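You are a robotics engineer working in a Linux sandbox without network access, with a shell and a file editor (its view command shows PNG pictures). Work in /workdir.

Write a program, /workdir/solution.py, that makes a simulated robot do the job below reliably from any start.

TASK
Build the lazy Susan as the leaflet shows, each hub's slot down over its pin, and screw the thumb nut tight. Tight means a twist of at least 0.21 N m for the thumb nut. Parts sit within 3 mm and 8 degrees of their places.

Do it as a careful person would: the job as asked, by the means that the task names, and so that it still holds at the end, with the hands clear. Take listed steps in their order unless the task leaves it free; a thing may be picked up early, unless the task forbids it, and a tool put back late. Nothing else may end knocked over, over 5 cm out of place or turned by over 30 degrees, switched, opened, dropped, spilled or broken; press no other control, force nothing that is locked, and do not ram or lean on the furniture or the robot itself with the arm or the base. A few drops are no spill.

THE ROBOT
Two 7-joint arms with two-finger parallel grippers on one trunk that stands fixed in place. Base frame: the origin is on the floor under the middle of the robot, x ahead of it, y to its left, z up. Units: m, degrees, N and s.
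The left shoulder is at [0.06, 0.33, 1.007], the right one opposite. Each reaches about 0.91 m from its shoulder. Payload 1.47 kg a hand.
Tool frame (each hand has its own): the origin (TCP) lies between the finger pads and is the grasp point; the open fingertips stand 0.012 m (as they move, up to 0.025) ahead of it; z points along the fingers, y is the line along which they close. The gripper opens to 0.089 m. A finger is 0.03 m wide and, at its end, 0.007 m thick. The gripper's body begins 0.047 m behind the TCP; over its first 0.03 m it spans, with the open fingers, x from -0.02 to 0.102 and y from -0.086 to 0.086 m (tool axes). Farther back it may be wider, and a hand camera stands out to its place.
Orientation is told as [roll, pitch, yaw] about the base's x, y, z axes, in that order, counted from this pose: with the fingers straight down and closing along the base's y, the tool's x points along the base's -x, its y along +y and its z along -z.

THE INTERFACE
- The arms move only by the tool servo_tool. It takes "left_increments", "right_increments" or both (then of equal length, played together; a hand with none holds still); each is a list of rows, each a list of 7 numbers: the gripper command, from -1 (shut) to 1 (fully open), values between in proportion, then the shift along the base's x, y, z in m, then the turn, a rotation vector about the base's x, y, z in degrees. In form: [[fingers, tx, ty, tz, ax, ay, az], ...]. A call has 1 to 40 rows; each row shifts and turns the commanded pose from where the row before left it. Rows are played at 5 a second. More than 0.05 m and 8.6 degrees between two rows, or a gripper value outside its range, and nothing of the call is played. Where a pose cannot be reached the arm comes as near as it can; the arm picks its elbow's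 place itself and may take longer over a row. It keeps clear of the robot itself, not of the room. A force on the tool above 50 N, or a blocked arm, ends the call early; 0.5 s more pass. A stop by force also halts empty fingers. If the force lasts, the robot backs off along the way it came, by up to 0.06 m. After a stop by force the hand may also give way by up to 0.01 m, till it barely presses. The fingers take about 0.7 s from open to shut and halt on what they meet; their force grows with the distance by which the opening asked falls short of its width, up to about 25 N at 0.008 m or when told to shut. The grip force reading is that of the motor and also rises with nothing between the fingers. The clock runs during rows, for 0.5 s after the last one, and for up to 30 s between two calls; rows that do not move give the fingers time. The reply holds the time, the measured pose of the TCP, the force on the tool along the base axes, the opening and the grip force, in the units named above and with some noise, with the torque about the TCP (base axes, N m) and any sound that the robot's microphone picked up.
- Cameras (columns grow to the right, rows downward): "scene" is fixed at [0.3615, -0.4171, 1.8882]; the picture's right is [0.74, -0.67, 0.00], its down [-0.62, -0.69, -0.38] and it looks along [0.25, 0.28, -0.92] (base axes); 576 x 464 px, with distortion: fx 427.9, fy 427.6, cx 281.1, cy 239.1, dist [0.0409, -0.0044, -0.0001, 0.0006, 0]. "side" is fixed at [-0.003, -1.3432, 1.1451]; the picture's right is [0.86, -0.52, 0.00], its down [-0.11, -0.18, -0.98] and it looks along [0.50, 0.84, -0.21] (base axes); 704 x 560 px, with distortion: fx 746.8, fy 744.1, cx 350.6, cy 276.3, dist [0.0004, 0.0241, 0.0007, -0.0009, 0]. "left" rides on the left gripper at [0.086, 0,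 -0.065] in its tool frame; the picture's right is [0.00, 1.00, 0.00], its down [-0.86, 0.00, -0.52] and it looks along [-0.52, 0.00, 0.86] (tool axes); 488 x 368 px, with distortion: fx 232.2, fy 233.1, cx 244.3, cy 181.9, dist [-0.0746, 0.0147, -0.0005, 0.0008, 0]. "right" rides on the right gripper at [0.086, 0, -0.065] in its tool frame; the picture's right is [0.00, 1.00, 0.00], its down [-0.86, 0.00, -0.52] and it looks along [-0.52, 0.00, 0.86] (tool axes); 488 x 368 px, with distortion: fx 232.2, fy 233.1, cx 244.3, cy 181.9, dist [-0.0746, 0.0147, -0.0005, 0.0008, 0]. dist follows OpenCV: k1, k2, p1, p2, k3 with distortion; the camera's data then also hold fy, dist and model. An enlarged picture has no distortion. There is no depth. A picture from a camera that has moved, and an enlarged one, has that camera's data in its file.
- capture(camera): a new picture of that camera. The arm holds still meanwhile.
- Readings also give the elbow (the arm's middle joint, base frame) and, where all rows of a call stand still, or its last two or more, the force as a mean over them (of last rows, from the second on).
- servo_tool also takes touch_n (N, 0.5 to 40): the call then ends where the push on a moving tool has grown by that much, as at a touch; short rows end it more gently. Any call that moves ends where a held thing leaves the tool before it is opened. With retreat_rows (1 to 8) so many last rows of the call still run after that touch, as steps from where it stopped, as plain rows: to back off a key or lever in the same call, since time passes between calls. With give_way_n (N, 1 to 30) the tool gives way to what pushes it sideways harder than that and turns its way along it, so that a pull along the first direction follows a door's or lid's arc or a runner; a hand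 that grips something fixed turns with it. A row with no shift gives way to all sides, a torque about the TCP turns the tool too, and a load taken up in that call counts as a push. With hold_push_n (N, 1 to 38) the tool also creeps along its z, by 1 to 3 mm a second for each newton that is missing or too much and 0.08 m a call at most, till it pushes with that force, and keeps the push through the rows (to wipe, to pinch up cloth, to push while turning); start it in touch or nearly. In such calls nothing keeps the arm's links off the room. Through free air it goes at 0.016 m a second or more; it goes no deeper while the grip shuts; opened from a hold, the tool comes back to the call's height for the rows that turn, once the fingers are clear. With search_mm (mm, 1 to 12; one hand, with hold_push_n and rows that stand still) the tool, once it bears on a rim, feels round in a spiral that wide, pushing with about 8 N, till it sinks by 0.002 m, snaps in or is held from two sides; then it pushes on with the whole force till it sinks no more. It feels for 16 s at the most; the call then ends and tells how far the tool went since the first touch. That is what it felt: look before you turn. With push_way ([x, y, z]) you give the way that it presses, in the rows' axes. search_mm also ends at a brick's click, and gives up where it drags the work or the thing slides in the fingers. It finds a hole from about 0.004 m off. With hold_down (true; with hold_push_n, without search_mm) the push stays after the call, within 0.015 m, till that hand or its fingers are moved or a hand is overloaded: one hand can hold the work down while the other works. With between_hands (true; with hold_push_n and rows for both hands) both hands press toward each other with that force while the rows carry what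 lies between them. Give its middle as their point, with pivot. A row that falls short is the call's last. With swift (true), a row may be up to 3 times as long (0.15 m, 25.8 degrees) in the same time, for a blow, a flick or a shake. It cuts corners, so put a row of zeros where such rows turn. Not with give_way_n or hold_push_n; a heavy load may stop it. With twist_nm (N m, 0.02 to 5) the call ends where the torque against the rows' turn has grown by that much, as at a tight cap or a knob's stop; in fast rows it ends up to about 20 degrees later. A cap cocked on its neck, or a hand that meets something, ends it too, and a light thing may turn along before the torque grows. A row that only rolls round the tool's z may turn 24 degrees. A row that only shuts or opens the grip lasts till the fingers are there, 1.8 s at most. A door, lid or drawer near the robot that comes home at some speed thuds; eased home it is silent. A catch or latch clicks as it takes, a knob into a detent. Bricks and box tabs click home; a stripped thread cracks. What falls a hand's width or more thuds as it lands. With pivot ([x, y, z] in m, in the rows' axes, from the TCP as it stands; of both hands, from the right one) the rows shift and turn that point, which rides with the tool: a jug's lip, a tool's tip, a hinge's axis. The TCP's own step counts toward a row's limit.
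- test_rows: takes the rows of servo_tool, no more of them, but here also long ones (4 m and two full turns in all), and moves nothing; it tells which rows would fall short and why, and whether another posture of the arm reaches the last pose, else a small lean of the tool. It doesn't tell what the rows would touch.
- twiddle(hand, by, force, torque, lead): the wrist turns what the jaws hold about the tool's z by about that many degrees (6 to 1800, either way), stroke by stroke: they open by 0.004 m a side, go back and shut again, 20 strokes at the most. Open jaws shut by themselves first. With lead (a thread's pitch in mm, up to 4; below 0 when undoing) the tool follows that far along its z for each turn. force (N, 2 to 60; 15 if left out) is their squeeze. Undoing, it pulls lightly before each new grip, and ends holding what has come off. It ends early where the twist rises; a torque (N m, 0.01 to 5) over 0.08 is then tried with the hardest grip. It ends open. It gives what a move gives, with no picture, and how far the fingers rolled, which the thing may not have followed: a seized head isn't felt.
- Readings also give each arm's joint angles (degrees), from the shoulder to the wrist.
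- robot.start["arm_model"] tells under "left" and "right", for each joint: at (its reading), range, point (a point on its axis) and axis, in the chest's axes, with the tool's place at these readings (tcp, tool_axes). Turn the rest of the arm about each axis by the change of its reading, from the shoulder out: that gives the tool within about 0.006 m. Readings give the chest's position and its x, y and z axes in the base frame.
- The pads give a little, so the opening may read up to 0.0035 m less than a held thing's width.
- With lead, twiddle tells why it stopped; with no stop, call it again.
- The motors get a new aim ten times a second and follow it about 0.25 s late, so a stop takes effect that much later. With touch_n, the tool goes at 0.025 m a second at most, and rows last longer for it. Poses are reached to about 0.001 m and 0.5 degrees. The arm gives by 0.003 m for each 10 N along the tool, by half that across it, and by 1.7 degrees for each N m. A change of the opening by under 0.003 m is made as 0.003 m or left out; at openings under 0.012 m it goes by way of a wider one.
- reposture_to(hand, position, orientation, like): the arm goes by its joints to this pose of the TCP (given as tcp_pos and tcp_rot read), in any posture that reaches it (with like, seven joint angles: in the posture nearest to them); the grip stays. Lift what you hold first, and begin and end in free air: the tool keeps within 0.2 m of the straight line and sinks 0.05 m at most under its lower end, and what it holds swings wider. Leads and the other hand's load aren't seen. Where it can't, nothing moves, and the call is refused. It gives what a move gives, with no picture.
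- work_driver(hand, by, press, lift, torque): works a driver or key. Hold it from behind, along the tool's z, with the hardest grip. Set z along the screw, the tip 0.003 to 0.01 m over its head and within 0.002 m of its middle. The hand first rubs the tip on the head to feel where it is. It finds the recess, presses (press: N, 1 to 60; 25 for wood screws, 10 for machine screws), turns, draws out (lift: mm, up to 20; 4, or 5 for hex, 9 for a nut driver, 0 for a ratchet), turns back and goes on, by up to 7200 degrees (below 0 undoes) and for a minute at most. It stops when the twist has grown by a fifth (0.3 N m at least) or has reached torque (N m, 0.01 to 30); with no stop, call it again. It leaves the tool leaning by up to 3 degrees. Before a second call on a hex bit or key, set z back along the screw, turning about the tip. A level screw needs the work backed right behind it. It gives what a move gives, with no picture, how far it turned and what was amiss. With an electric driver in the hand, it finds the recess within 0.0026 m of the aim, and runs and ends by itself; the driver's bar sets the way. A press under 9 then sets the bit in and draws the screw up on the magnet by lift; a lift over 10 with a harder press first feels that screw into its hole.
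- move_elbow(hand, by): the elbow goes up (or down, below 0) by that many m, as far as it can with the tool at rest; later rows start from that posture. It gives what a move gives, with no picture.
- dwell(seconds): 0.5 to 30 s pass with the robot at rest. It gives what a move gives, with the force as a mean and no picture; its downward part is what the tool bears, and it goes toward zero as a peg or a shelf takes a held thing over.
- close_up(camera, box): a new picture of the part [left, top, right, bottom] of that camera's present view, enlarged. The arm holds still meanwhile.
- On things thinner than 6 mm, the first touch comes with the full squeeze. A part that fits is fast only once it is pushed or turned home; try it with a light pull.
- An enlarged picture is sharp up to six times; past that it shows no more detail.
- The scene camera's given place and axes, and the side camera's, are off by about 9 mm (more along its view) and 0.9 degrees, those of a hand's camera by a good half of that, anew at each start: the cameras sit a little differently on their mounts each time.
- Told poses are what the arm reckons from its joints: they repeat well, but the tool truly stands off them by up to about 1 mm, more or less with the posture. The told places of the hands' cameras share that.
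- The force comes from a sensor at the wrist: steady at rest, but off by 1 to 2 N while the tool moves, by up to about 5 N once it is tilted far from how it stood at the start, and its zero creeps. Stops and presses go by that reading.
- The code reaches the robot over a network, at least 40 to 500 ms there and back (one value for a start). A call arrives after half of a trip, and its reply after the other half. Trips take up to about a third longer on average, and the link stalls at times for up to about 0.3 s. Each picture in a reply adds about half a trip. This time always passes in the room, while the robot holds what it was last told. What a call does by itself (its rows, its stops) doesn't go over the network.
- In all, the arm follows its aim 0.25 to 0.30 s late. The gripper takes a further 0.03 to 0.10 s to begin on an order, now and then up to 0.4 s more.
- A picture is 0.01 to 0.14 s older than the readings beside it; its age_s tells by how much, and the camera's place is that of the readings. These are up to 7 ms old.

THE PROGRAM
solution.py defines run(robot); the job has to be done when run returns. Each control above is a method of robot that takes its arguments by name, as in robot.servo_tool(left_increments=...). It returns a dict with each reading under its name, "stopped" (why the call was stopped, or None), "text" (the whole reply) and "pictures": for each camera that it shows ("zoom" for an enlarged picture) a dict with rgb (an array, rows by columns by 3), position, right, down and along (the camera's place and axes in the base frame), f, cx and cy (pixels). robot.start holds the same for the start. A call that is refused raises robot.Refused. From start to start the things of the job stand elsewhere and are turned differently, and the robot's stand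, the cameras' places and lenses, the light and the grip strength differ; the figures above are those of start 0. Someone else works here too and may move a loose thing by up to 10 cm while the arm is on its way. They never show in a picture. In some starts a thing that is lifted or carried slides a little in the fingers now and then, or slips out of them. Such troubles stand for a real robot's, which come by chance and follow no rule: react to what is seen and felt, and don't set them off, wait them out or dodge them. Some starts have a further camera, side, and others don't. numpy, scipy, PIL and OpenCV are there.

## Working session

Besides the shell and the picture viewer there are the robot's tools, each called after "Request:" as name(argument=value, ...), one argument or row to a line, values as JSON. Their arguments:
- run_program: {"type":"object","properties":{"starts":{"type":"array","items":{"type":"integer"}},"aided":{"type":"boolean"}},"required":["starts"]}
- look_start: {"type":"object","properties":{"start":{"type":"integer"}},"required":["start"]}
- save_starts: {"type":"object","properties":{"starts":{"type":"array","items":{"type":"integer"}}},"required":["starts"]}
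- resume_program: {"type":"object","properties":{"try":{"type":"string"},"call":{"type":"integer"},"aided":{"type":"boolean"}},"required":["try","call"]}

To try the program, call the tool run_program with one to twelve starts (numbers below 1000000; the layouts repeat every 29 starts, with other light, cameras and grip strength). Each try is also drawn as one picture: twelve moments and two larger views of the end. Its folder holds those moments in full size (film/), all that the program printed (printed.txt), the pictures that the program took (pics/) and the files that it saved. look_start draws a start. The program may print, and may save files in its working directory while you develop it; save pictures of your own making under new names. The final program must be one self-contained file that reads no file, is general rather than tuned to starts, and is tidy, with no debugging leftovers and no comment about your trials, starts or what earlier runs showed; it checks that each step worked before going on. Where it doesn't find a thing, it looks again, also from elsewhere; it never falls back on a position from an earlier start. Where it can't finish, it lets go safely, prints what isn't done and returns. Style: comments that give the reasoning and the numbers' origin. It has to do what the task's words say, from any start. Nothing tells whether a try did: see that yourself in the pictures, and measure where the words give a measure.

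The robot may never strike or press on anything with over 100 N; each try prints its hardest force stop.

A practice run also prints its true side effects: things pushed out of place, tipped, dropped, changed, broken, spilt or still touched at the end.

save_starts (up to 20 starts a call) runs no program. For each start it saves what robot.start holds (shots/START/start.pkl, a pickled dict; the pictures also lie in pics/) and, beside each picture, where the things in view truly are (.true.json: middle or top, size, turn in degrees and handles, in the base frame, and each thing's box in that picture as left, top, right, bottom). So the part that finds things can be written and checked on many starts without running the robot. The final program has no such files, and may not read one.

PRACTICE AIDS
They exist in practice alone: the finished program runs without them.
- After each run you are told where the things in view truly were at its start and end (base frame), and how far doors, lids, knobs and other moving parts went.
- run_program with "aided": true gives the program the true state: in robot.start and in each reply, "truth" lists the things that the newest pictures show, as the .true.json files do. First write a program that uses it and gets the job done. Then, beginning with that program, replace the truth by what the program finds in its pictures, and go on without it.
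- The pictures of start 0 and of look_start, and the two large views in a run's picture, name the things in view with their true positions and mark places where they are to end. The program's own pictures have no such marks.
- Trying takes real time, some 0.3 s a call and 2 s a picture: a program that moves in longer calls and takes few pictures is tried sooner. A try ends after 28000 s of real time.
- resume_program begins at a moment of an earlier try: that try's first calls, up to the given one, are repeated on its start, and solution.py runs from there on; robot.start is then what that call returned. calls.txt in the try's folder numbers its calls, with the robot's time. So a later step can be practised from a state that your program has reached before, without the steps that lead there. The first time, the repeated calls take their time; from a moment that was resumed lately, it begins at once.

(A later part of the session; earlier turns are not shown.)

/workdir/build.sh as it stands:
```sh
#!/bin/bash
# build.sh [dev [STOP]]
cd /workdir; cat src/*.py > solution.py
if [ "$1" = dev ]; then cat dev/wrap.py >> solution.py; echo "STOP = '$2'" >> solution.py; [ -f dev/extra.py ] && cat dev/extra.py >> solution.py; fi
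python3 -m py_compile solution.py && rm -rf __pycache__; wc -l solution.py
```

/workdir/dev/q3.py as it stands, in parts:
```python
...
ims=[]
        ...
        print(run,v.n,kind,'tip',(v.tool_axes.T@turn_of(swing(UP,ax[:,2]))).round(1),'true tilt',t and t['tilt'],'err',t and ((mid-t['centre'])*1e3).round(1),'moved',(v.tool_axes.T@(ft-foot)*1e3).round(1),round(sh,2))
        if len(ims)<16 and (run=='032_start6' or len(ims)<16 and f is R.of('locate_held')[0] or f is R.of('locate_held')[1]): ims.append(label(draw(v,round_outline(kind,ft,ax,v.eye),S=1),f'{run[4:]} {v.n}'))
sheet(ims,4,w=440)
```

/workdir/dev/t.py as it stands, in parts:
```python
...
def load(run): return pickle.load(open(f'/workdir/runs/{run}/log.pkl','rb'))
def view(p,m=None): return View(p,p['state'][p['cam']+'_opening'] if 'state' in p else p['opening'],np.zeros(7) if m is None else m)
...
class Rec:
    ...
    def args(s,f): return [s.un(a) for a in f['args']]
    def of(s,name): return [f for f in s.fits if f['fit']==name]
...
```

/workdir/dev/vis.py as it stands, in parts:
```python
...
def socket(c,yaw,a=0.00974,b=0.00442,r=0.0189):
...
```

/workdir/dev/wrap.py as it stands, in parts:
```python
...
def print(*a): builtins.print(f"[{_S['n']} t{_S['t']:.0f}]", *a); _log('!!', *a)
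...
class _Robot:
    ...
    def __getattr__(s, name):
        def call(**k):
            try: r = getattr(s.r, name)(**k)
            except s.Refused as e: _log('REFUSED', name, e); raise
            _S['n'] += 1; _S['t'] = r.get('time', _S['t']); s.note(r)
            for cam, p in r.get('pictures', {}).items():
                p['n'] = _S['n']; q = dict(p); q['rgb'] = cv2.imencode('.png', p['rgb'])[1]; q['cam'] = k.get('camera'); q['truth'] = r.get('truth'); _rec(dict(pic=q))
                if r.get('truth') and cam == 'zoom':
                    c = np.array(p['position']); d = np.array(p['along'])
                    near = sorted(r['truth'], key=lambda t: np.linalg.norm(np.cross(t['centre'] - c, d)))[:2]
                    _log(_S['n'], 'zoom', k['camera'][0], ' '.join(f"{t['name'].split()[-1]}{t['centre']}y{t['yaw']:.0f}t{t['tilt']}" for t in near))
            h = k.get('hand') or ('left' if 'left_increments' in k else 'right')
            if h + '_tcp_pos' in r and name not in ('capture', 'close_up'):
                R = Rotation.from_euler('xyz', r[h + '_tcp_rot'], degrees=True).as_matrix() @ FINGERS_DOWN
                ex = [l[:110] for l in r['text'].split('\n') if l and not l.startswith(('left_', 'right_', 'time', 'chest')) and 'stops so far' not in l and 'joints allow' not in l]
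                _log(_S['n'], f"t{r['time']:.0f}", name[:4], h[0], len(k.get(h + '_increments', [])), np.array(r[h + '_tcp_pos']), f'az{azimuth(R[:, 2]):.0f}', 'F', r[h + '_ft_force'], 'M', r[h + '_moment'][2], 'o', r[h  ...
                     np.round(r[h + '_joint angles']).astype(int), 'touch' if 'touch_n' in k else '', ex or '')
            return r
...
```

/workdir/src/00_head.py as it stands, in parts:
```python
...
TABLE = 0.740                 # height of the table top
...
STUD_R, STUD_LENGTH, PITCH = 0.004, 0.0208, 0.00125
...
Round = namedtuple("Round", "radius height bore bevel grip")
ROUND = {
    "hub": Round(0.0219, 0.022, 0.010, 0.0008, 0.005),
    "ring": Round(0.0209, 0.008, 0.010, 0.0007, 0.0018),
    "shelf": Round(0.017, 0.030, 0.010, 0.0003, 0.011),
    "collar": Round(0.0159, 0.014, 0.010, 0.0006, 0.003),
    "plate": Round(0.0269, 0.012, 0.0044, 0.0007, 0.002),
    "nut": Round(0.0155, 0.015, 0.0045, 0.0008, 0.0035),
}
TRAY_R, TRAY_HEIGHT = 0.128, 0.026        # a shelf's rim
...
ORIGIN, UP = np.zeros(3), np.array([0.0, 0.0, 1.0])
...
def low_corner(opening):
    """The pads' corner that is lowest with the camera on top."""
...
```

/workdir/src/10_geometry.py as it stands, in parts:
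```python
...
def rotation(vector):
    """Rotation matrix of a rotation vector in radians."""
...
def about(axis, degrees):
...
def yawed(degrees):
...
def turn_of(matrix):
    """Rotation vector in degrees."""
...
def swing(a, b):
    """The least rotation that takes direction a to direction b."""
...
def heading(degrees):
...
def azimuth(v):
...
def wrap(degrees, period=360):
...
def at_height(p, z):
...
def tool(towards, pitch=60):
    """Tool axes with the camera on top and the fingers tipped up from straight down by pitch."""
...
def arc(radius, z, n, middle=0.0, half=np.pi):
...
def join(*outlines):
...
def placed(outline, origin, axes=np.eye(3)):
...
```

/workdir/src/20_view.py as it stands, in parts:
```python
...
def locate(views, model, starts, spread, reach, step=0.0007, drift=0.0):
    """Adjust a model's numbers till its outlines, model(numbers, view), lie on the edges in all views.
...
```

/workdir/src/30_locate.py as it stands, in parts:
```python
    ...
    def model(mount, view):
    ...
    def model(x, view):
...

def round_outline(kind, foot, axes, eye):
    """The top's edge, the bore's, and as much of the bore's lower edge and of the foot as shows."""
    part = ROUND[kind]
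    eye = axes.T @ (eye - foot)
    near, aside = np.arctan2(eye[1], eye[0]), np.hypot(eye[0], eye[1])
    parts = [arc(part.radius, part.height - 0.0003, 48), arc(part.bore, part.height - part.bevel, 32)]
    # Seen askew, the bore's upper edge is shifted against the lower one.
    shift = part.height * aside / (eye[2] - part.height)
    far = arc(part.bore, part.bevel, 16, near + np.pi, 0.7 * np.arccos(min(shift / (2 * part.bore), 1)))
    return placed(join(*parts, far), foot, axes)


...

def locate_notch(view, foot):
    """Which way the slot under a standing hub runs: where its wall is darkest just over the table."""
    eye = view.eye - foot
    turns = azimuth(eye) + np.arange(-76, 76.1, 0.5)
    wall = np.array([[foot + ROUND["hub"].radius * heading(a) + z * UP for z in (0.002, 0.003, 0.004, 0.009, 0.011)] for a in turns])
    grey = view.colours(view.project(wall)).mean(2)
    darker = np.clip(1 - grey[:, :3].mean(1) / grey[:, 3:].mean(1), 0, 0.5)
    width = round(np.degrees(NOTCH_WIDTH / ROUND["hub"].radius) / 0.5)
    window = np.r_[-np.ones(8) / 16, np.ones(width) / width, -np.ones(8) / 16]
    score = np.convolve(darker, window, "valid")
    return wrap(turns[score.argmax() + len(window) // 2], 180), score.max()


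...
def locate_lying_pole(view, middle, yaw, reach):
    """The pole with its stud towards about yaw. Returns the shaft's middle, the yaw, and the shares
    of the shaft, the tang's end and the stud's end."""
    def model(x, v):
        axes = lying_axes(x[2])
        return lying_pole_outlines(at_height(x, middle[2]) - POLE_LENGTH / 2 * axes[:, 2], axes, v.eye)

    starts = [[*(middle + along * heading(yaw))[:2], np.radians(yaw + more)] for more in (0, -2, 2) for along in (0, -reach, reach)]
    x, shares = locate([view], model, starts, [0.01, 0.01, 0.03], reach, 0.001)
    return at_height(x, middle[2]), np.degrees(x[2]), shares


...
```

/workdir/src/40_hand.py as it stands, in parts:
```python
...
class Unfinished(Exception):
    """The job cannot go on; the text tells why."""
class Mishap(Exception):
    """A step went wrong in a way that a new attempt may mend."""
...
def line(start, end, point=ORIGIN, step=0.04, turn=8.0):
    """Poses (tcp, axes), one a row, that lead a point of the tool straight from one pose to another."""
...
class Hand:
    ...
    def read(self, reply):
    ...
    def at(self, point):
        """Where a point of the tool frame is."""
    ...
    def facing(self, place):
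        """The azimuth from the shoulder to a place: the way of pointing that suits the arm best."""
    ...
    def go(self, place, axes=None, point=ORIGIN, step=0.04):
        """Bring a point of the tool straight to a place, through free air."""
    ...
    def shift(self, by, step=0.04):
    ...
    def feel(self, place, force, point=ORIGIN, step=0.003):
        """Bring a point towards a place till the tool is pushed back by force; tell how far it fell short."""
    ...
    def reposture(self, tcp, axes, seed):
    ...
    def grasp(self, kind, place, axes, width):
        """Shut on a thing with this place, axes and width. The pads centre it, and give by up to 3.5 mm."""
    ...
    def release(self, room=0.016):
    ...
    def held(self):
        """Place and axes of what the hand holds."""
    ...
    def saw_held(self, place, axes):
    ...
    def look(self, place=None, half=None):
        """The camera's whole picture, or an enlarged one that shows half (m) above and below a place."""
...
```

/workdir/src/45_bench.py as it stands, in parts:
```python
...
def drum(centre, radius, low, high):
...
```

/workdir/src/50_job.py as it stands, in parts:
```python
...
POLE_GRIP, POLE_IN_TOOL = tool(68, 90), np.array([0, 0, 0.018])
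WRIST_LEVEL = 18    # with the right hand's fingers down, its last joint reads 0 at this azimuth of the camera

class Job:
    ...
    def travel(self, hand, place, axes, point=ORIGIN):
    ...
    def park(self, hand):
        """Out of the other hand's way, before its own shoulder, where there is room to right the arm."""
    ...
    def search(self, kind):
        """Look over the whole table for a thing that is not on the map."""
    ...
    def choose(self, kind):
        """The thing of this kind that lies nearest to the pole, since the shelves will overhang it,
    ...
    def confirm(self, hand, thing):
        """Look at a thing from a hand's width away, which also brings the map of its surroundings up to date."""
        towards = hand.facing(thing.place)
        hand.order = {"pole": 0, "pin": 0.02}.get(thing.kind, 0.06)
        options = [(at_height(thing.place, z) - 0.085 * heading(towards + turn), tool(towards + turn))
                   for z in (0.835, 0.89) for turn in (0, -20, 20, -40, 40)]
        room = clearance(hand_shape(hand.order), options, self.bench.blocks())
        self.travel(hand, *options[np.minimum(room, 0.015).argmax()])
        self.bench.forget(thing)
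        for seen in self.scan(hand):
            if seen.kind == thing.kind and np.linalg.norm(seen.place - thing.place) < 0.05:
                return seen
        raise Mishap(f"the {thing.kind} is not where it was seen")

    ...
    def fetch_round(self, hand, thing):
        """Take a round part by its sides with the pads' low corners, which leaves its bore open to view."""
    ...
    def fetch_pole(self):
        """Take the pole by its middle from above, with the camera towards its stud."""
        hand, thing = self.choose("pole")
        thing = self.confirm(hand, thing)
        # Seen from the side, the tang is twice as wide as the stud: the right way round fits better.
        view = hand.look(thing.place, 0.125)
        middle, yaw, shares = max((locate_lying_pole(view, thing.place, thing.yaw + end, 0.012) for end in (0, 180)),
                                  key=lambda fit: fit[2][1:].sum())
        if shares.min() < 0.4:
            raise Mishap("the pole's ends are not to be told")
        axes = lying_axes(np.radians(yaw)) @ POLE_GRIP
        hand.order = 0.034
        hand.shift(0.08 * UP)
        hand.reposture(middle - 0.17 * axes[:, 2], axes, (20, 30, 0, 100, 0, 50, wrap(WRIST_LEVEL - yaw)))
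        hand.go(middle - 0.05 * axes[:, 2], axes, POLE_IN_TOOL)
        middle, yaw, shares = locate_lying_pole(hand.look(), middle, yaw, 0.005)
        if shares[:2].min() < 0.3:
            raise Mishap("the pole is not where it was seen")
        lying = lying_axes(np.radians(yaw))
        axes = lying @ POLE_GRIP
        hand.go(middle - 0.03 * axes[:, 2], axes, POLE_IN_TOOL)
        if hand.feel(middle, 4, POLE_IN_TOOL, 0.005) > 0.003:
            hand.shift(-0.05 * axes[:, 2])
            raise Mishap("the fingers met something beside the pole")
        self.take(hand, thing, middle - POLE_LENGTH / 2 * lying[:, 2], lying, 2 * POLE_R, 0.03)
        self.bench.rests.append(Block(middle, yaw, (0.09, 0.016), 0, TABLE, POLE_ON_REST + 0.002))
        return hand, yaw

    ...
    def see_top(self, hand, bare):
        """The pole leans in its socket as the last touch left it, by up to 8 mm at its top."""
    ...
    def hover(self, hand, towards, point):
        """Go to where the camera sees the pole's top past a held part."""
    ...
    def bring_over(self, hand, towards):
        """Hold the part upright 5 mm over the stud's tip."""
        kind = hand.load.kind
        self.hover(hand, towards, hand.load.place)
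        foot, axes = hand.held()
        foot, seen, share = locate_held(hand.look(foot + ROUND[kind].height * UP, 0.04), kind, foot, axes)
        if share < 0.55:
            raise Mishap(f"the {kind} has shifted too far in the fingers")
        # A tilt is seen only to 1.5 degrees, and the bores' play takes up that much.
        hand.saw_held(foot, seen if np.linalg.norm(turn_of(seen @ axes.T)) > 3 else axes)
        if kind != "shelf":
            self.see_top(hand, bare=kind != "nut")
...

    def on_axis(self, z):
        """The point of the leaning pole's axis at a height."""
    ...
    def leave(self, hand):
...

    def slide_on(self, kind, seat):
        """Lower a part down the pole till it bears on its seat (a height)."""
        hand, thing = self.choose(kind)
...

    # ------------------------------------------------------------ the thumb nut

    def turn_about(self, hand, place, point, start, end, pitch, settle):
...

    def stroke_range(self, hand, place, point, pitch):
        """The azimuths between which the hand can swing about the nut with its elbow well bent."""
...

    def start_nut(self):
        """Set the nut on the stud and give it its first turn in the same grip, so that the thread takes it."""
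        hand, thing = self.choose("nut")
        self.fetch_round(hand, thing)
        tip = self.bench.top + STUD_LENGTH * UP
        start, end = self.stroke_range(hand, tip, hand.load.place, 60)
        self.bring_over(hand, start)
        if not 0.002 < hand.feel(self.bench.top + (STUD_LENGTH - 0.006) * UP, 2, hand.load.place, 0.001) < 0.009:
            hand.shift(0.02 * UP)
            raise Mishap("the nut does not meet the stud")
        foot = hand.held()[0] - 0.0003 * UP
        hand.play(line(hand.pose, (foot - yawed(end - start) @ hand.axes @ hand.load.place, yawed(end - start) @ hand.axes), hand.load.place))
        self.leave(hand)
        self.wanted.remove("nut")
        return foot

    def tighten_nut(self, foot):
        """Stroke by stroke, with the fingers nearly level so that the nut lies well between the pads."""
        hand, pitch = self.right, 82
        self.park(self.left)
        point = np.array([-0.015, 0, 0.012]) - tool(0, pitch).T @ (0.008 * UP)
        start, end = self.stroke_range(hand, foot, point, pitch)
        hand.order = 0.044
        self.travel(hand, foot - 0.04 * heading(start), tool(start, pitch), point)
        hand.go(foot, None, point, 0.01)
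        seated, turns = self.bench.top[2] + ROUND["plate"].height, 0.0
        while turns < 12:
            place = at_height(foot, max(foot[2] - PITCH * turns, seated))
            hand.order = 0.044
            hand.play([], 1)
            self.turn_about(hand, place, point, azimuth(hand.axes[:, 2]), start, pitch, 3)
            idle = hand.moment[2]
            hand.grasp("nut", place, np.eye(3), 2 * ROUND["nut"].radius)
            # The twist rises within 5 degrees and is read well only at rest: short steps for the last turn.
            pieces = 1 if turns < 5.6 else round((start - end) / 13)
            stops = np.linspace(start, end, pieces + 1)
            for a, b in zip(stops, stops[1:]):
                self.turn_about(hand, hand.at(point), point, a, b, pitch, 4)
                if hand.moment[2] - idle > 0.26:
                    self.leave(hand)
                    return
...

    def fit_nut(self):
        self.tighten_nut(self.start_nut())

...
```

View /workdir/pics/a.png

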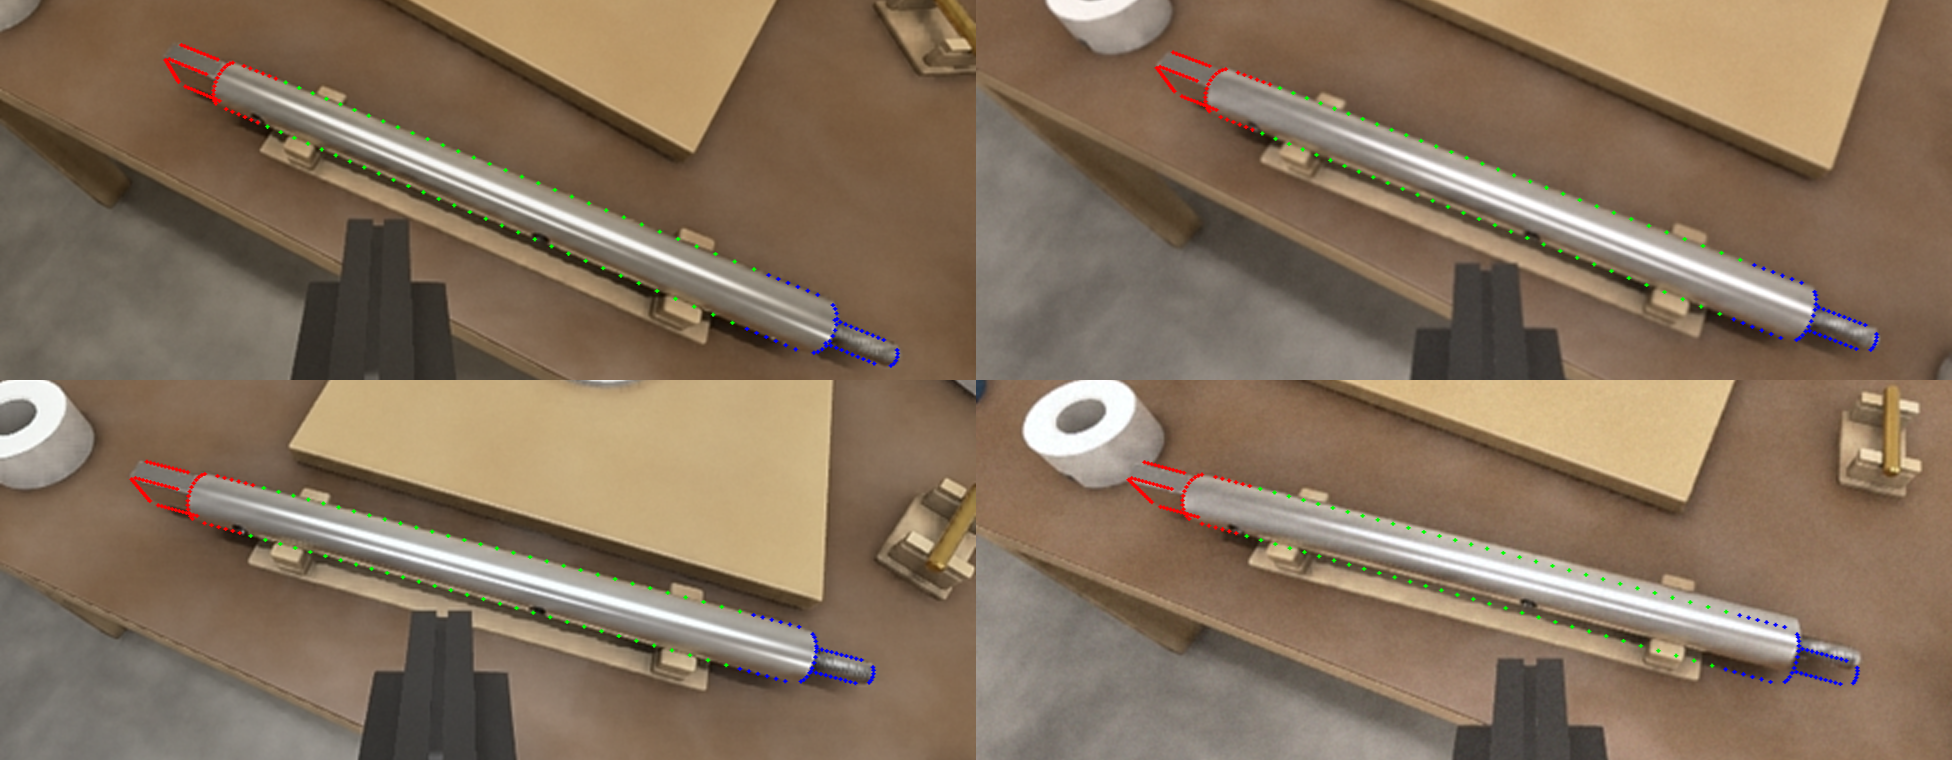

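```bash
cd /workdir && python3 - <<'E'
p='src/30_locate.py'; s=open(p).read()
a=s.index('def round_outline'); b=s.index('def locate_notch')
s=s[:a]+'''def top_face(kind, foot):
    part = ROUND[kind]
    return placed(join(arc(part.radius, part.height - 0.0003, 48), arc(part.bore, part.height - part.bevel, 32)), foot)


def locate_lying(view, kind, foot):
    """A round part that stands level at a known height."""
    x, (share,) = locate([view], lambda x, v: [top_face(kind, at_height(x, foot[2]))], [foot[:2]], [0.01, 0.01], 0.012)
    return at_height(x, foot[2]), share


def held_outlines(kind, foot, axes, eye):
    """The top's edge with the bore's near edge, and the bore's lower edge across from it. The bore's
    far edge at the top is left out: it is faint, and easily mistaken for the lower one."""
    part = ROUND[kind]
    eye = axes.T @ (eye - foot)
    near = np.arctan2(eye[1], eye[0])
    top = join(arc(part.radius, part.height - 0.0003, 48), arc(part.bore, part.height - part.bevel, 16, near, 1.2))
    return [placed(outline, foot, axes) for outline in (top, arc(part.bore, part.bevel, 20, near + np.pi, 0.9))]


def locate_held(view, kind, foot, axes):
    """A round part between the pads. They fix it along the tool's y, but it may have slid or tipped in
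    their plane. The camera looks almost along the bore, so only the bore's lower edge tells a tilt,
    and things seen through the bore can mimic that edge: a tilt is believed only where no such edge
    fits the part as it was taken, and another fits well."""
    middle = ROUND[kind].height * axes[:, 2]

    def pose(x):
        turn = rotation(x[3] * view.tool_axes[:, 1])
        return foot + view.tool_axes @ x[:3] + middle - turn @ middle, turn @ axes

    def fit(model, starts, tipping, reach):
        return locate([view], lambda x, v: model(*pose(x), v.eye), starts, [0.002, 0.0005, 0.002, tipping], reach, 0.0004)

    level, (share,) = fit(lambda *at: held_outlines(kind, *at)[:1], [np.zeros(4)], 1e-4, 0.012)
    x, shares = fit(partial(held_outlines, kind), [level], 0.03, 0.0004)
    if shares[1] < 0.6:
        x, shares = fit(partial(held_outlines, kind), [[*level[:3], np.radians(tip)] for tip in range(-20, 21, 2)], 0.02, 0.0004)
    # A tilt is seen only to 1.5 degrees, and the bores' play takes up that much.
    return *pose(x if shares[1] >= 0.6 and abs(np.degrees(x[3])) > 2.5 else level), max(share, shares[0])


'''+s[b:]
s=s.replace('''    """The pole with its stud towards about yaw. Returns the shaft's middle, the yaw, and the shares
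    of the shaft, the tang's end and the stud's end."""''','''    """The pole with its stud towards about yaw. Returns the shaft's middle, the yaw, and the scores
    of the shaft, the tang's end and the stud's end."""''')
s=s.replace('''    x, shares = locate([view], model, starts, [0.01, 0.01, 0.03], reach, 0.001)
    return at_height(x, middle[2]), np.degrees(x[2]), shares
''','''    x, _ = locate([view], model, starts, [0.01, 0.01, 0.03], reach, 0.001)
    return at_height(x, middle[2]), np.degrees(x[2]), np.array([view.search(o, 0.0005, 0.0005)[1] for o in model(x, view)])
''')
open(p,'w').write(s)
E
sed -i 's/round_outline(kind,ft,ax,v.eye)/*held_outlines(kind,ft,ax,v.eye)/' dev/q3.py
cat > dev/q5.py <<'E'
exec(open('/workdir/dev/t.py').read())
R=Rec('032_start6')
for f in R.of('locate_lying'):
    v,kind,foot=R.args(f)
    if kind=='nut':
        x,sh=locate([v],lambda x,v:[placed(arc(x[2],0.0147,96),at_height(x,TABLE)),placed(arc(x[3],0.0142,48),at_height(x,TABLE))],[[*foot[:2],0.016,0.0045]],[0.01,0.01,0.001,0.001],0.005)
        print(x,sh)
for s in (6,8,13):
    R=Rec(f'032_start{s}')
    for f in R.of('locate_lying_pole')[:3]:
        print(s,locate_lying_pole(*R.args(f)))
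E
python3 dev/q5.py; python3 dev/q3.py 032_start6 032_start8 032_start13 | cut -c5-
```

```text
[ 0.5502 -0.5285  0.0158  0.0049] [0.9479 1.    ]
[ 0.5512 -0.5285  0.0159  0.005 ] [0.8854 0.9792]
6 (array([ 0.5528, -0.0991,  0.759 ]), np.float64(92.50523247584661), array([0.8365, 0.5103, 0.1324]))
6 (array([ 0.5537, -0.1211,  0.759 ]), np.float64(272.2386477132498), array([0.8877, 0.5492, 0.5598]))
6 (array([ 0.5533, -0.1199,  0.759 ]), np.float64(272.202473173028), array([0.8352, 0.6733, 0.1636]))
8 (array([ 0.5475, -0.0824,  0.759 ]), np.float64(93.07227094839322), array([0.8993, 0.4757, 0.269 ]))
8 (array([ 0.5475, -0.083 ,  0.759 ]), np.float64(273.37552619844183), array([0.9104, 0.5236, 0.592 ]))
8 (array([ 0.5482, -0.0838,  0.759 ]), np.float64(273.2892633551891), array([0.8096, 0.5205, 0.1934]))
13 (array([ 0.5573, -0.1185,  0.759 ]), np.float64(95.2183805325472), array([0.9139, 0.4679, 0.2395]))
13 (array([ 0.5552, -0.1192,  0.759 ]), np.float64(274.07337970237757), array([0.6997, 0.5114, 0.5494]))
13 (array([ 0.5576, -0.1187,  0.759 ]), np.float64(275.3831765360141), array([0.8617, 0.6962, 0.1127]))
start6 102 hub tip [0.1 0.2 0.1] true tilt 0 err [-0.1  0.4 -1.1] moved [0.4 0.4 0.2] 0.9
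start6 121 ring tip [0.2 0.1 0.3] true tilt 0 err [-0.   0.1  0.2] moved [ 0.4  0.3 -0.3] 0.96
start6 142 shelf tip [-0.1  0.3 -0.1] true tilt 0 err [ 0.4 -0.1  0.9] moved [ 0.6  0.2 -0.3] 0.88
start6 164 collar tip [-0.1 -0.3 -0.3] true tilt 0 err [0.1 0.  0.9] moved [ 1.1  0.  -0.2] 0.98
start6 224 hub tip [-0.1  0.2 -0.2] true tilt 0 err [ 0.3 -0.5  0. ] moved [0.  0.3 0.3] 0.9
start6 244 ring tip [0.  0.2 0. ] true tilt 0 err [ 0.2 -0.1  0.2] moved [ 0.7  1.5 -0.2] 1.0
start6 266 shelf tip [-0.1 -0.  -0.2] true tilt 0 err [0.4 0.3 1.2] moved [ 1.3  0.9 -0.5] 1.0
start6 287 collar tip [-0.1  0.1 -0.1] true tilt 0 err [0.6 0.4 0.9] moved [0.4 0.2 0.3] 0.98
start6 311 plate tip [0.1 0.5 0.2] true tilt 0 err [ 0.6 -0.2 -0.3] moved [0.2 0.5 1. ] 0.91
start6 329 nut tip [-0.3  0.1 -0.5] true tilt 1 err [-0.9 -1.1  4.8] moved [ 1.6  0.4 -2.1] 0.94
start6 349 nut tip [-0.1  0.5 -0.2] true tilt 1 err [-0.1 -1.2  4.8] moved [ 2.3  0.5 -2.4] 0.94
start8 103 hub tip [ 0.1 -0.2  0.1] true tilt 0 err [ 0.3  0.9 -0.4] moved [-0.3 -0.5  0.2] 0.78
start8 124 ring tip [-0.1  0.3 -0.3] true tilt 0 err [-0.2  0.1  1.3] moved [ 1.2  0.3 -0.7] 1.0
start8 133 ring tip [-0.  11.  -0.1] true tilt 0 err [ 0.8 -0.5 -0.7] moved [-0.3 -0.   0.4] 0.85
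start8 141 ring tip [ 0.1 11.2  0.1] true tilt 0 err [ 0.2 -0.3 -0.4] moved [-0.7 -0.4  0.1] 0.76
start8 156 ring tip [0.1 0.  0.2] true tilt 0 err [0.5 0.  1.3] moved [ 0.9 -0.1 -0.3] 1.0
start8 172 ring tip [0.1 0.2 0.1] true tilt 0 err [0.8 0.6 1. ] moved [ 0.6  0.3 -1.5] 1.0
start8 188 ring tip [-0.1  0.1 -0.2] true tilt 0 err [0.2 0.  1. ] moved [ 0.7  0.5 -1. ] 1.0
start8 203 ring tip [ 0.2 -0.6  0.3] true tilt 1 err [-0.3  0.2  1.5] moved [ 1.2  0.3 -0.8] 1.0
start8 218 ring tip [-0.1  0.2 -0.1] true tilt 0 err [0.5 0.  1.2] moved [ 1.4  0.1 -0.3] 1.0
start13 105 hub tip [ 0.  -0.2  0. ] true tilt 0 err [ 0.7 -0.3  0. ] moved [ 0.5  0.6 -0.3] 0.85
start13 114 hub tip [ 0.1 17.5  0. ] true tilt 0 err [ 3.1 -1.5 -0.4] moved [ 2.1 -0.8  0.7] 0.83
start13 122 hub tip [ 0.2 19.7  0.1] true tilt 0 err [ 3.5 -1.4 -1.2] moved [-0.3  0.2  0.1] 0.74
start13 145 hub tip [-0.1 -0.1 -0.1] true tilt 0 err [ 1.4  0.  -0.5] moved [ 0.3 -0.4  0.8] 0.83
start13 167 ring tip [0.1 0.2 0.2] true tilt 0 err [0.8 0.  0.7] moved [ 0.6  0.1 -0.3] 1.0
start13 176 ring tip [0.1 5.1 0.2] true tilt 2 err [ 0.9  0.3 -0.5] moved [-0.  -0.4 -0.1] 1.0
start13 185 ring tip [0.1 7.5 0.2] true tilt 2 err [ 0.7  0.1 -0.4] moved [-0.8 -0.2  0.1] 1.0
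start13 200 ring tip [-0.  -0.1 -0.1] true tilt 0 err [0.9 0.5 0.7] moved [ 0.3 -0.6 -0.1] 1.0
start13 215 ring tip [-0.3 -0.3 -0.4] true tilt 1 err [ 0.1 -0.1  0.9] moved [ 0.7 -0.  -0.5] 1.0
start13 230 ring tip [0.1 3.8 0.2] true tilt 3 err [0.2 0.3 0.2] moved [-3.9  0.2  1.6] 1.0
start13 245 ring tip [-0.  -0.3 -0. ] true tilt 0 err [0.1 0.  1.1] moved [ 0.4 -0.2 -0.2] 1.0
```

```bash
cd /workdir && python3 - <<'E'
p='src/00_head.py'; s=open(p).read()
s=s.replace('"nut": Round(0.0155, 0.015, 0.0045, 0.0008, 0.0035)','"nut": Round(0.016, 0.015, 0.0046, 0.0008, 0.0035)')
open(p,'w').write(s)
p='src/50_job.py'; s=open(p).read()
s=s.replace('''        # Seen from the side, the tang is twice as wide as the stud: the right way round fits better.
        view = hand.look(thing.place, 0.125)
        middle, yaw, shares = max(''','''        # Tang and stud look much alike from above, so both ways round are fitted in full.
        view = hand.look(thing.place, 0.125)
        middle, yaw, scores = max(''')
s=s.replace("        if shares.min() < 0.4:\n            raise Mishap(\"the pole's ends","        if scores.min() < 0.35:\n            raise Mishap(\"the pole's ends")
s=s.replace("hand.reposture(middle - 0.17 * axes[:, 2], axes,","hand.reposture(middle + 0.15 * UP, axes,")
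s=s.replace("middle, yaw, shares = locate_lying_pole(hand.look(), middle, yaw, 0.005)\n        if shares[:2].min() < 0.3:","middle, yaw, scores = locate_lying_pole(hand.look(), middle, yaw, 0.005)\n        if scores[:2].min() < 0.3:")
s=s.replace("np.linalg.norm(seen.place - thing.place) < 0.05:","np.linalg.norm(seen.place - thing.place) < (0.08 if thing.kind == \"pole\" else 0.04):")
s=s.replace('''        foot, axes = hand.held()
        foot, seen, share = locate_held(hand.look(foot + ROUND[kind].height * UP, 0.04), kind, foot, axes)
''','''        foot, axes = hand.held()
        foot, axes, share = locate_held(hand.look(foot + ROUND[kind].height * UP, 0.04), kind, foot, axes)
''')
s=s.replace('''        # A tilt is seen only to 1.5 degrees, and the bores' play takes up that much.
        hand.saw_held(foot, seen if np.linalg.norm(turn_of(seen @ axes.T)) > 3 else axes)
''','''        hand.saw_held(foot, axes)
''')
a=s.index('    def slide_on'); b=s.index('    # ------------------------------------------------------------ the thumb nut')
s=s[:a]+'''    def lower(self, hand, seat):
        """Lead the held part down till it bears on something. Tells whether the pole is in its bore."""
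        kind, top = hand.load.kind, self.bench.top[2]
        rim = top + STUD_LENGTH * (kind == "plate")
        for _ in range(4):
            entering = hand.held()[0][2] > top - 0.015
            if not entering or hand.feel(self.on_axis(max(seat - 0.004, top - 0.02)), 4, hand.load.place) < 0.004:
                if hand.held()[0][2] > seat + 0.004:
                    hand.feel(self.on_axis(seat - 0.004), 6, hand.load.place, 0.005)
            z = hand.held()[0][2]
            if z > rim - 0.004:
                return False
            if z < seat + (0.012 if kind == "hub" else 0.004):
                break
            # It has tipped in the pads and jams; a pull would draw the pole out of its socket. Rocked by
            # twice its play, it turns in the pads till it lies against one side, whichever way it was.
            play = min(np.degrees(0.001 / min(rim - z, ROUND[kind].height)), 8)
            middle = hand.load.place + min(rim - z, ROUND[kind].height) / 2 * hand.load.axes[:, 2]
            for tip in (2 * play, -play):
                hand.go(hand.at(middle), about(hand.axes[:, 1], tip) @ hand.axes, middle)
            hand.saw_held(hand.at(middle) - (hand.at(middle)[2] - z) * UP, swing(hand.held()[1][:, 2], UP) @ hand.held()[1])
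        return True

    def slide_on(self, kind, seat):
        """Lower a part down the pole till it bears on its seat (a height)."""
        hand, thing = self.choose(kind)
        towards = hand.facing(self.bench.socket)
        if kind == "shelf":
            # A shelf hides the pole from the camera above it, so the look comes first.
            hand.order = 0.05
            self.hover(hand, towards, low_corner(0.05))
            self.see_top(hand, bare=True)
        self.fetch_round(hand, thing)
        if kind == "hub":
            towards += wrap(self.pin_yaw - azimuth(tool(towards) @ hand.load.axes[:, 0]), 180)
        for _ in range(3):
            self.bring_over(hand, towards)
            if self.lower(hand, seat):
                break
            hand.go(self.on_axis(self.bench.top[2] + STUD_LENGTH + 0.014), None, hand.load.place, 0.015)
        else:
            raise Mishap(f"the {kind} does not go over the pole")
        for turn in (5, -10, 15, -20) * (kind == "hub"):
            if not 0.004 < hand.held()[0][2] - seat < 0.012:
                break
            # The hub rides on its pin: turn it a little and try again.
            hand.go(self.on_axis(seat + 0.012), yawed(turn) @ hand.axes, hand.load.place)
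            hand.feel(self.on_axis(seat - 0.004), 6, hand.load.place, 0.002)
        seated = abs(hand.held()[0][2] - seat) < 0.004
        self.leave(hand)
        if not seated:
            raise Unfinished(f"the {kind} does not come down to its seat")
        radius, height = (TRAY_R, TRAY_HEIGHT) if kind == "shelf" else (ROUND[kind].radius, ROUND[kind].height)
        self.bench.stack.append(drum(ORIGIN, radius, seat, seat + height))
        self.wanted.remove(kind)

'''+s[b:]
a=s.index('    def start_nut'); b=s.index('    def fit_nut')
s=s[:a]+'''    def start_nut(self):
        """Set the nut on the stud and give it its first turn in the same grip, so that the thread takes it."""
        hand, thing = self.choose("nut")
        self.fetch_round(hand, thing)
        start, end = self.stroke_range(hand, self.bench.top + STUD_LENGTH * UP, hand.load.place, 60)
        self.bring_over(hand, start)
        tip = self.bench.top + STUD_LENGTH * UP
        if not 0.002 < hand.feel(tip - 0.007 * UP, 2, hand.load.place, 0.001) < 0.012:
            hand.shift(0.02 * UP)
            raise Mishap("the nut does not meet the stud")
        foot, turned = hand.held()[0] - 0.0003 * UP, yawed(end - start) @ hand.axes
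        hand.play(line(hand.pose, (foot - turned @ hand.load.place, turned), hand.load.place))
        print("pull", hand.force, hand.feel(hand.tcp + 0.004 * UP, 2, step=0.001), hand.force)
        hand.go(foot, None, hand.load.place)
        self.leave(hand)
        self.wanted.remove("nut")
        return at_height(foot, tip[2] - 0.001)

    def tighten_nut(self, foot):
        """Stroke by stroke, with the fingers nearly level so that the nut lies well between the pads."""
        hand, pitch = self.right, 82
        self.park(self.left)
        point = np.array([-0.015, 0, 0.012]) - tool(0, pitch).T @ (0.008 * UP)
        start, end = self.stroke_range(hand, foot, point, pitch)
        hand.order = 0.044
        self.travel(hand, foot - 0.04 * heading(start), tool(start, pitch), point)
        hand.go(foot, None, point, 0.01)
        seated, turns, twists = self.bench.top[2] + ROUND["plate"].height, 0.0, []
        while turns < 12:
            place = at_height(foot, max(foot[2] - PITCH * turns, seated))
            self.turn_about(hand, place, point, azimuth(hand.axes[:, 2]), start, pitch, 3)
            idle = hand.moment[2]
            hand.grasp("nut", place, np.eye(3), 2 * ROUND["nut"].radius)
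            # The twist rises within 5 degrees and is read well only at rest: short steps for the last turn.
            stops = np.linspace(start, end, 2 if turns < 5.4 else round((start - end) / 13) + 1)
            for a, b in zip(stops, stops[1:]):
                self.turn_about(hand, hand.at(point), point, a, b, pitch, 4)
                if hand.moment[2] - idle > TIGHT + 0.09:
                    break
            turns += (start - b) / 360
            # The sensor's zero changes with the posture, so the twist is what goes when the fingers open.
            loaded = hand.moment[2]
            hand.release(0.012)
            twists.append(loaded - hand.moment[2])
            # It is read to 0.015 N m. Weak fingers slip early; then the mean of three strokes has to do.
            if twists[-1] > TIGHT + 0.05 or sum(twists[-3:]) / 3 > TIGHT + 0.015:
                hand.shift(0.03 * UP - 0.06 * heading(b))
                print(f"The thumb nut took {twists[-1]:.2f} N m.")
                return
        raise Unfinished("the thumb nut does not come tight")

'''+s[b:]
s=s.replace("WRIST_LEVEL = 18 ","TIGHT = 0.21        # N m, from the task\nWRIST_LEVEL = 18 ")
open(p,'w').write(s)
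p='dev/wrap.py'; s=open(p).read()
s=s.replace("near = sorted(r['truth'], key=lambda t: np.linalg.norm(np.cross(t['centre'] - c, d)))[:2]","near = sorted([t for t in r['truth'] if 'rest' not in t['name']], key=lambda t: np.linalg.norm(t['centre'] - c - 0.12 * d))[:2]")
open(p,'w').write(s)
E
./build.sh dev ""
```

```text
1688 solution.py
```

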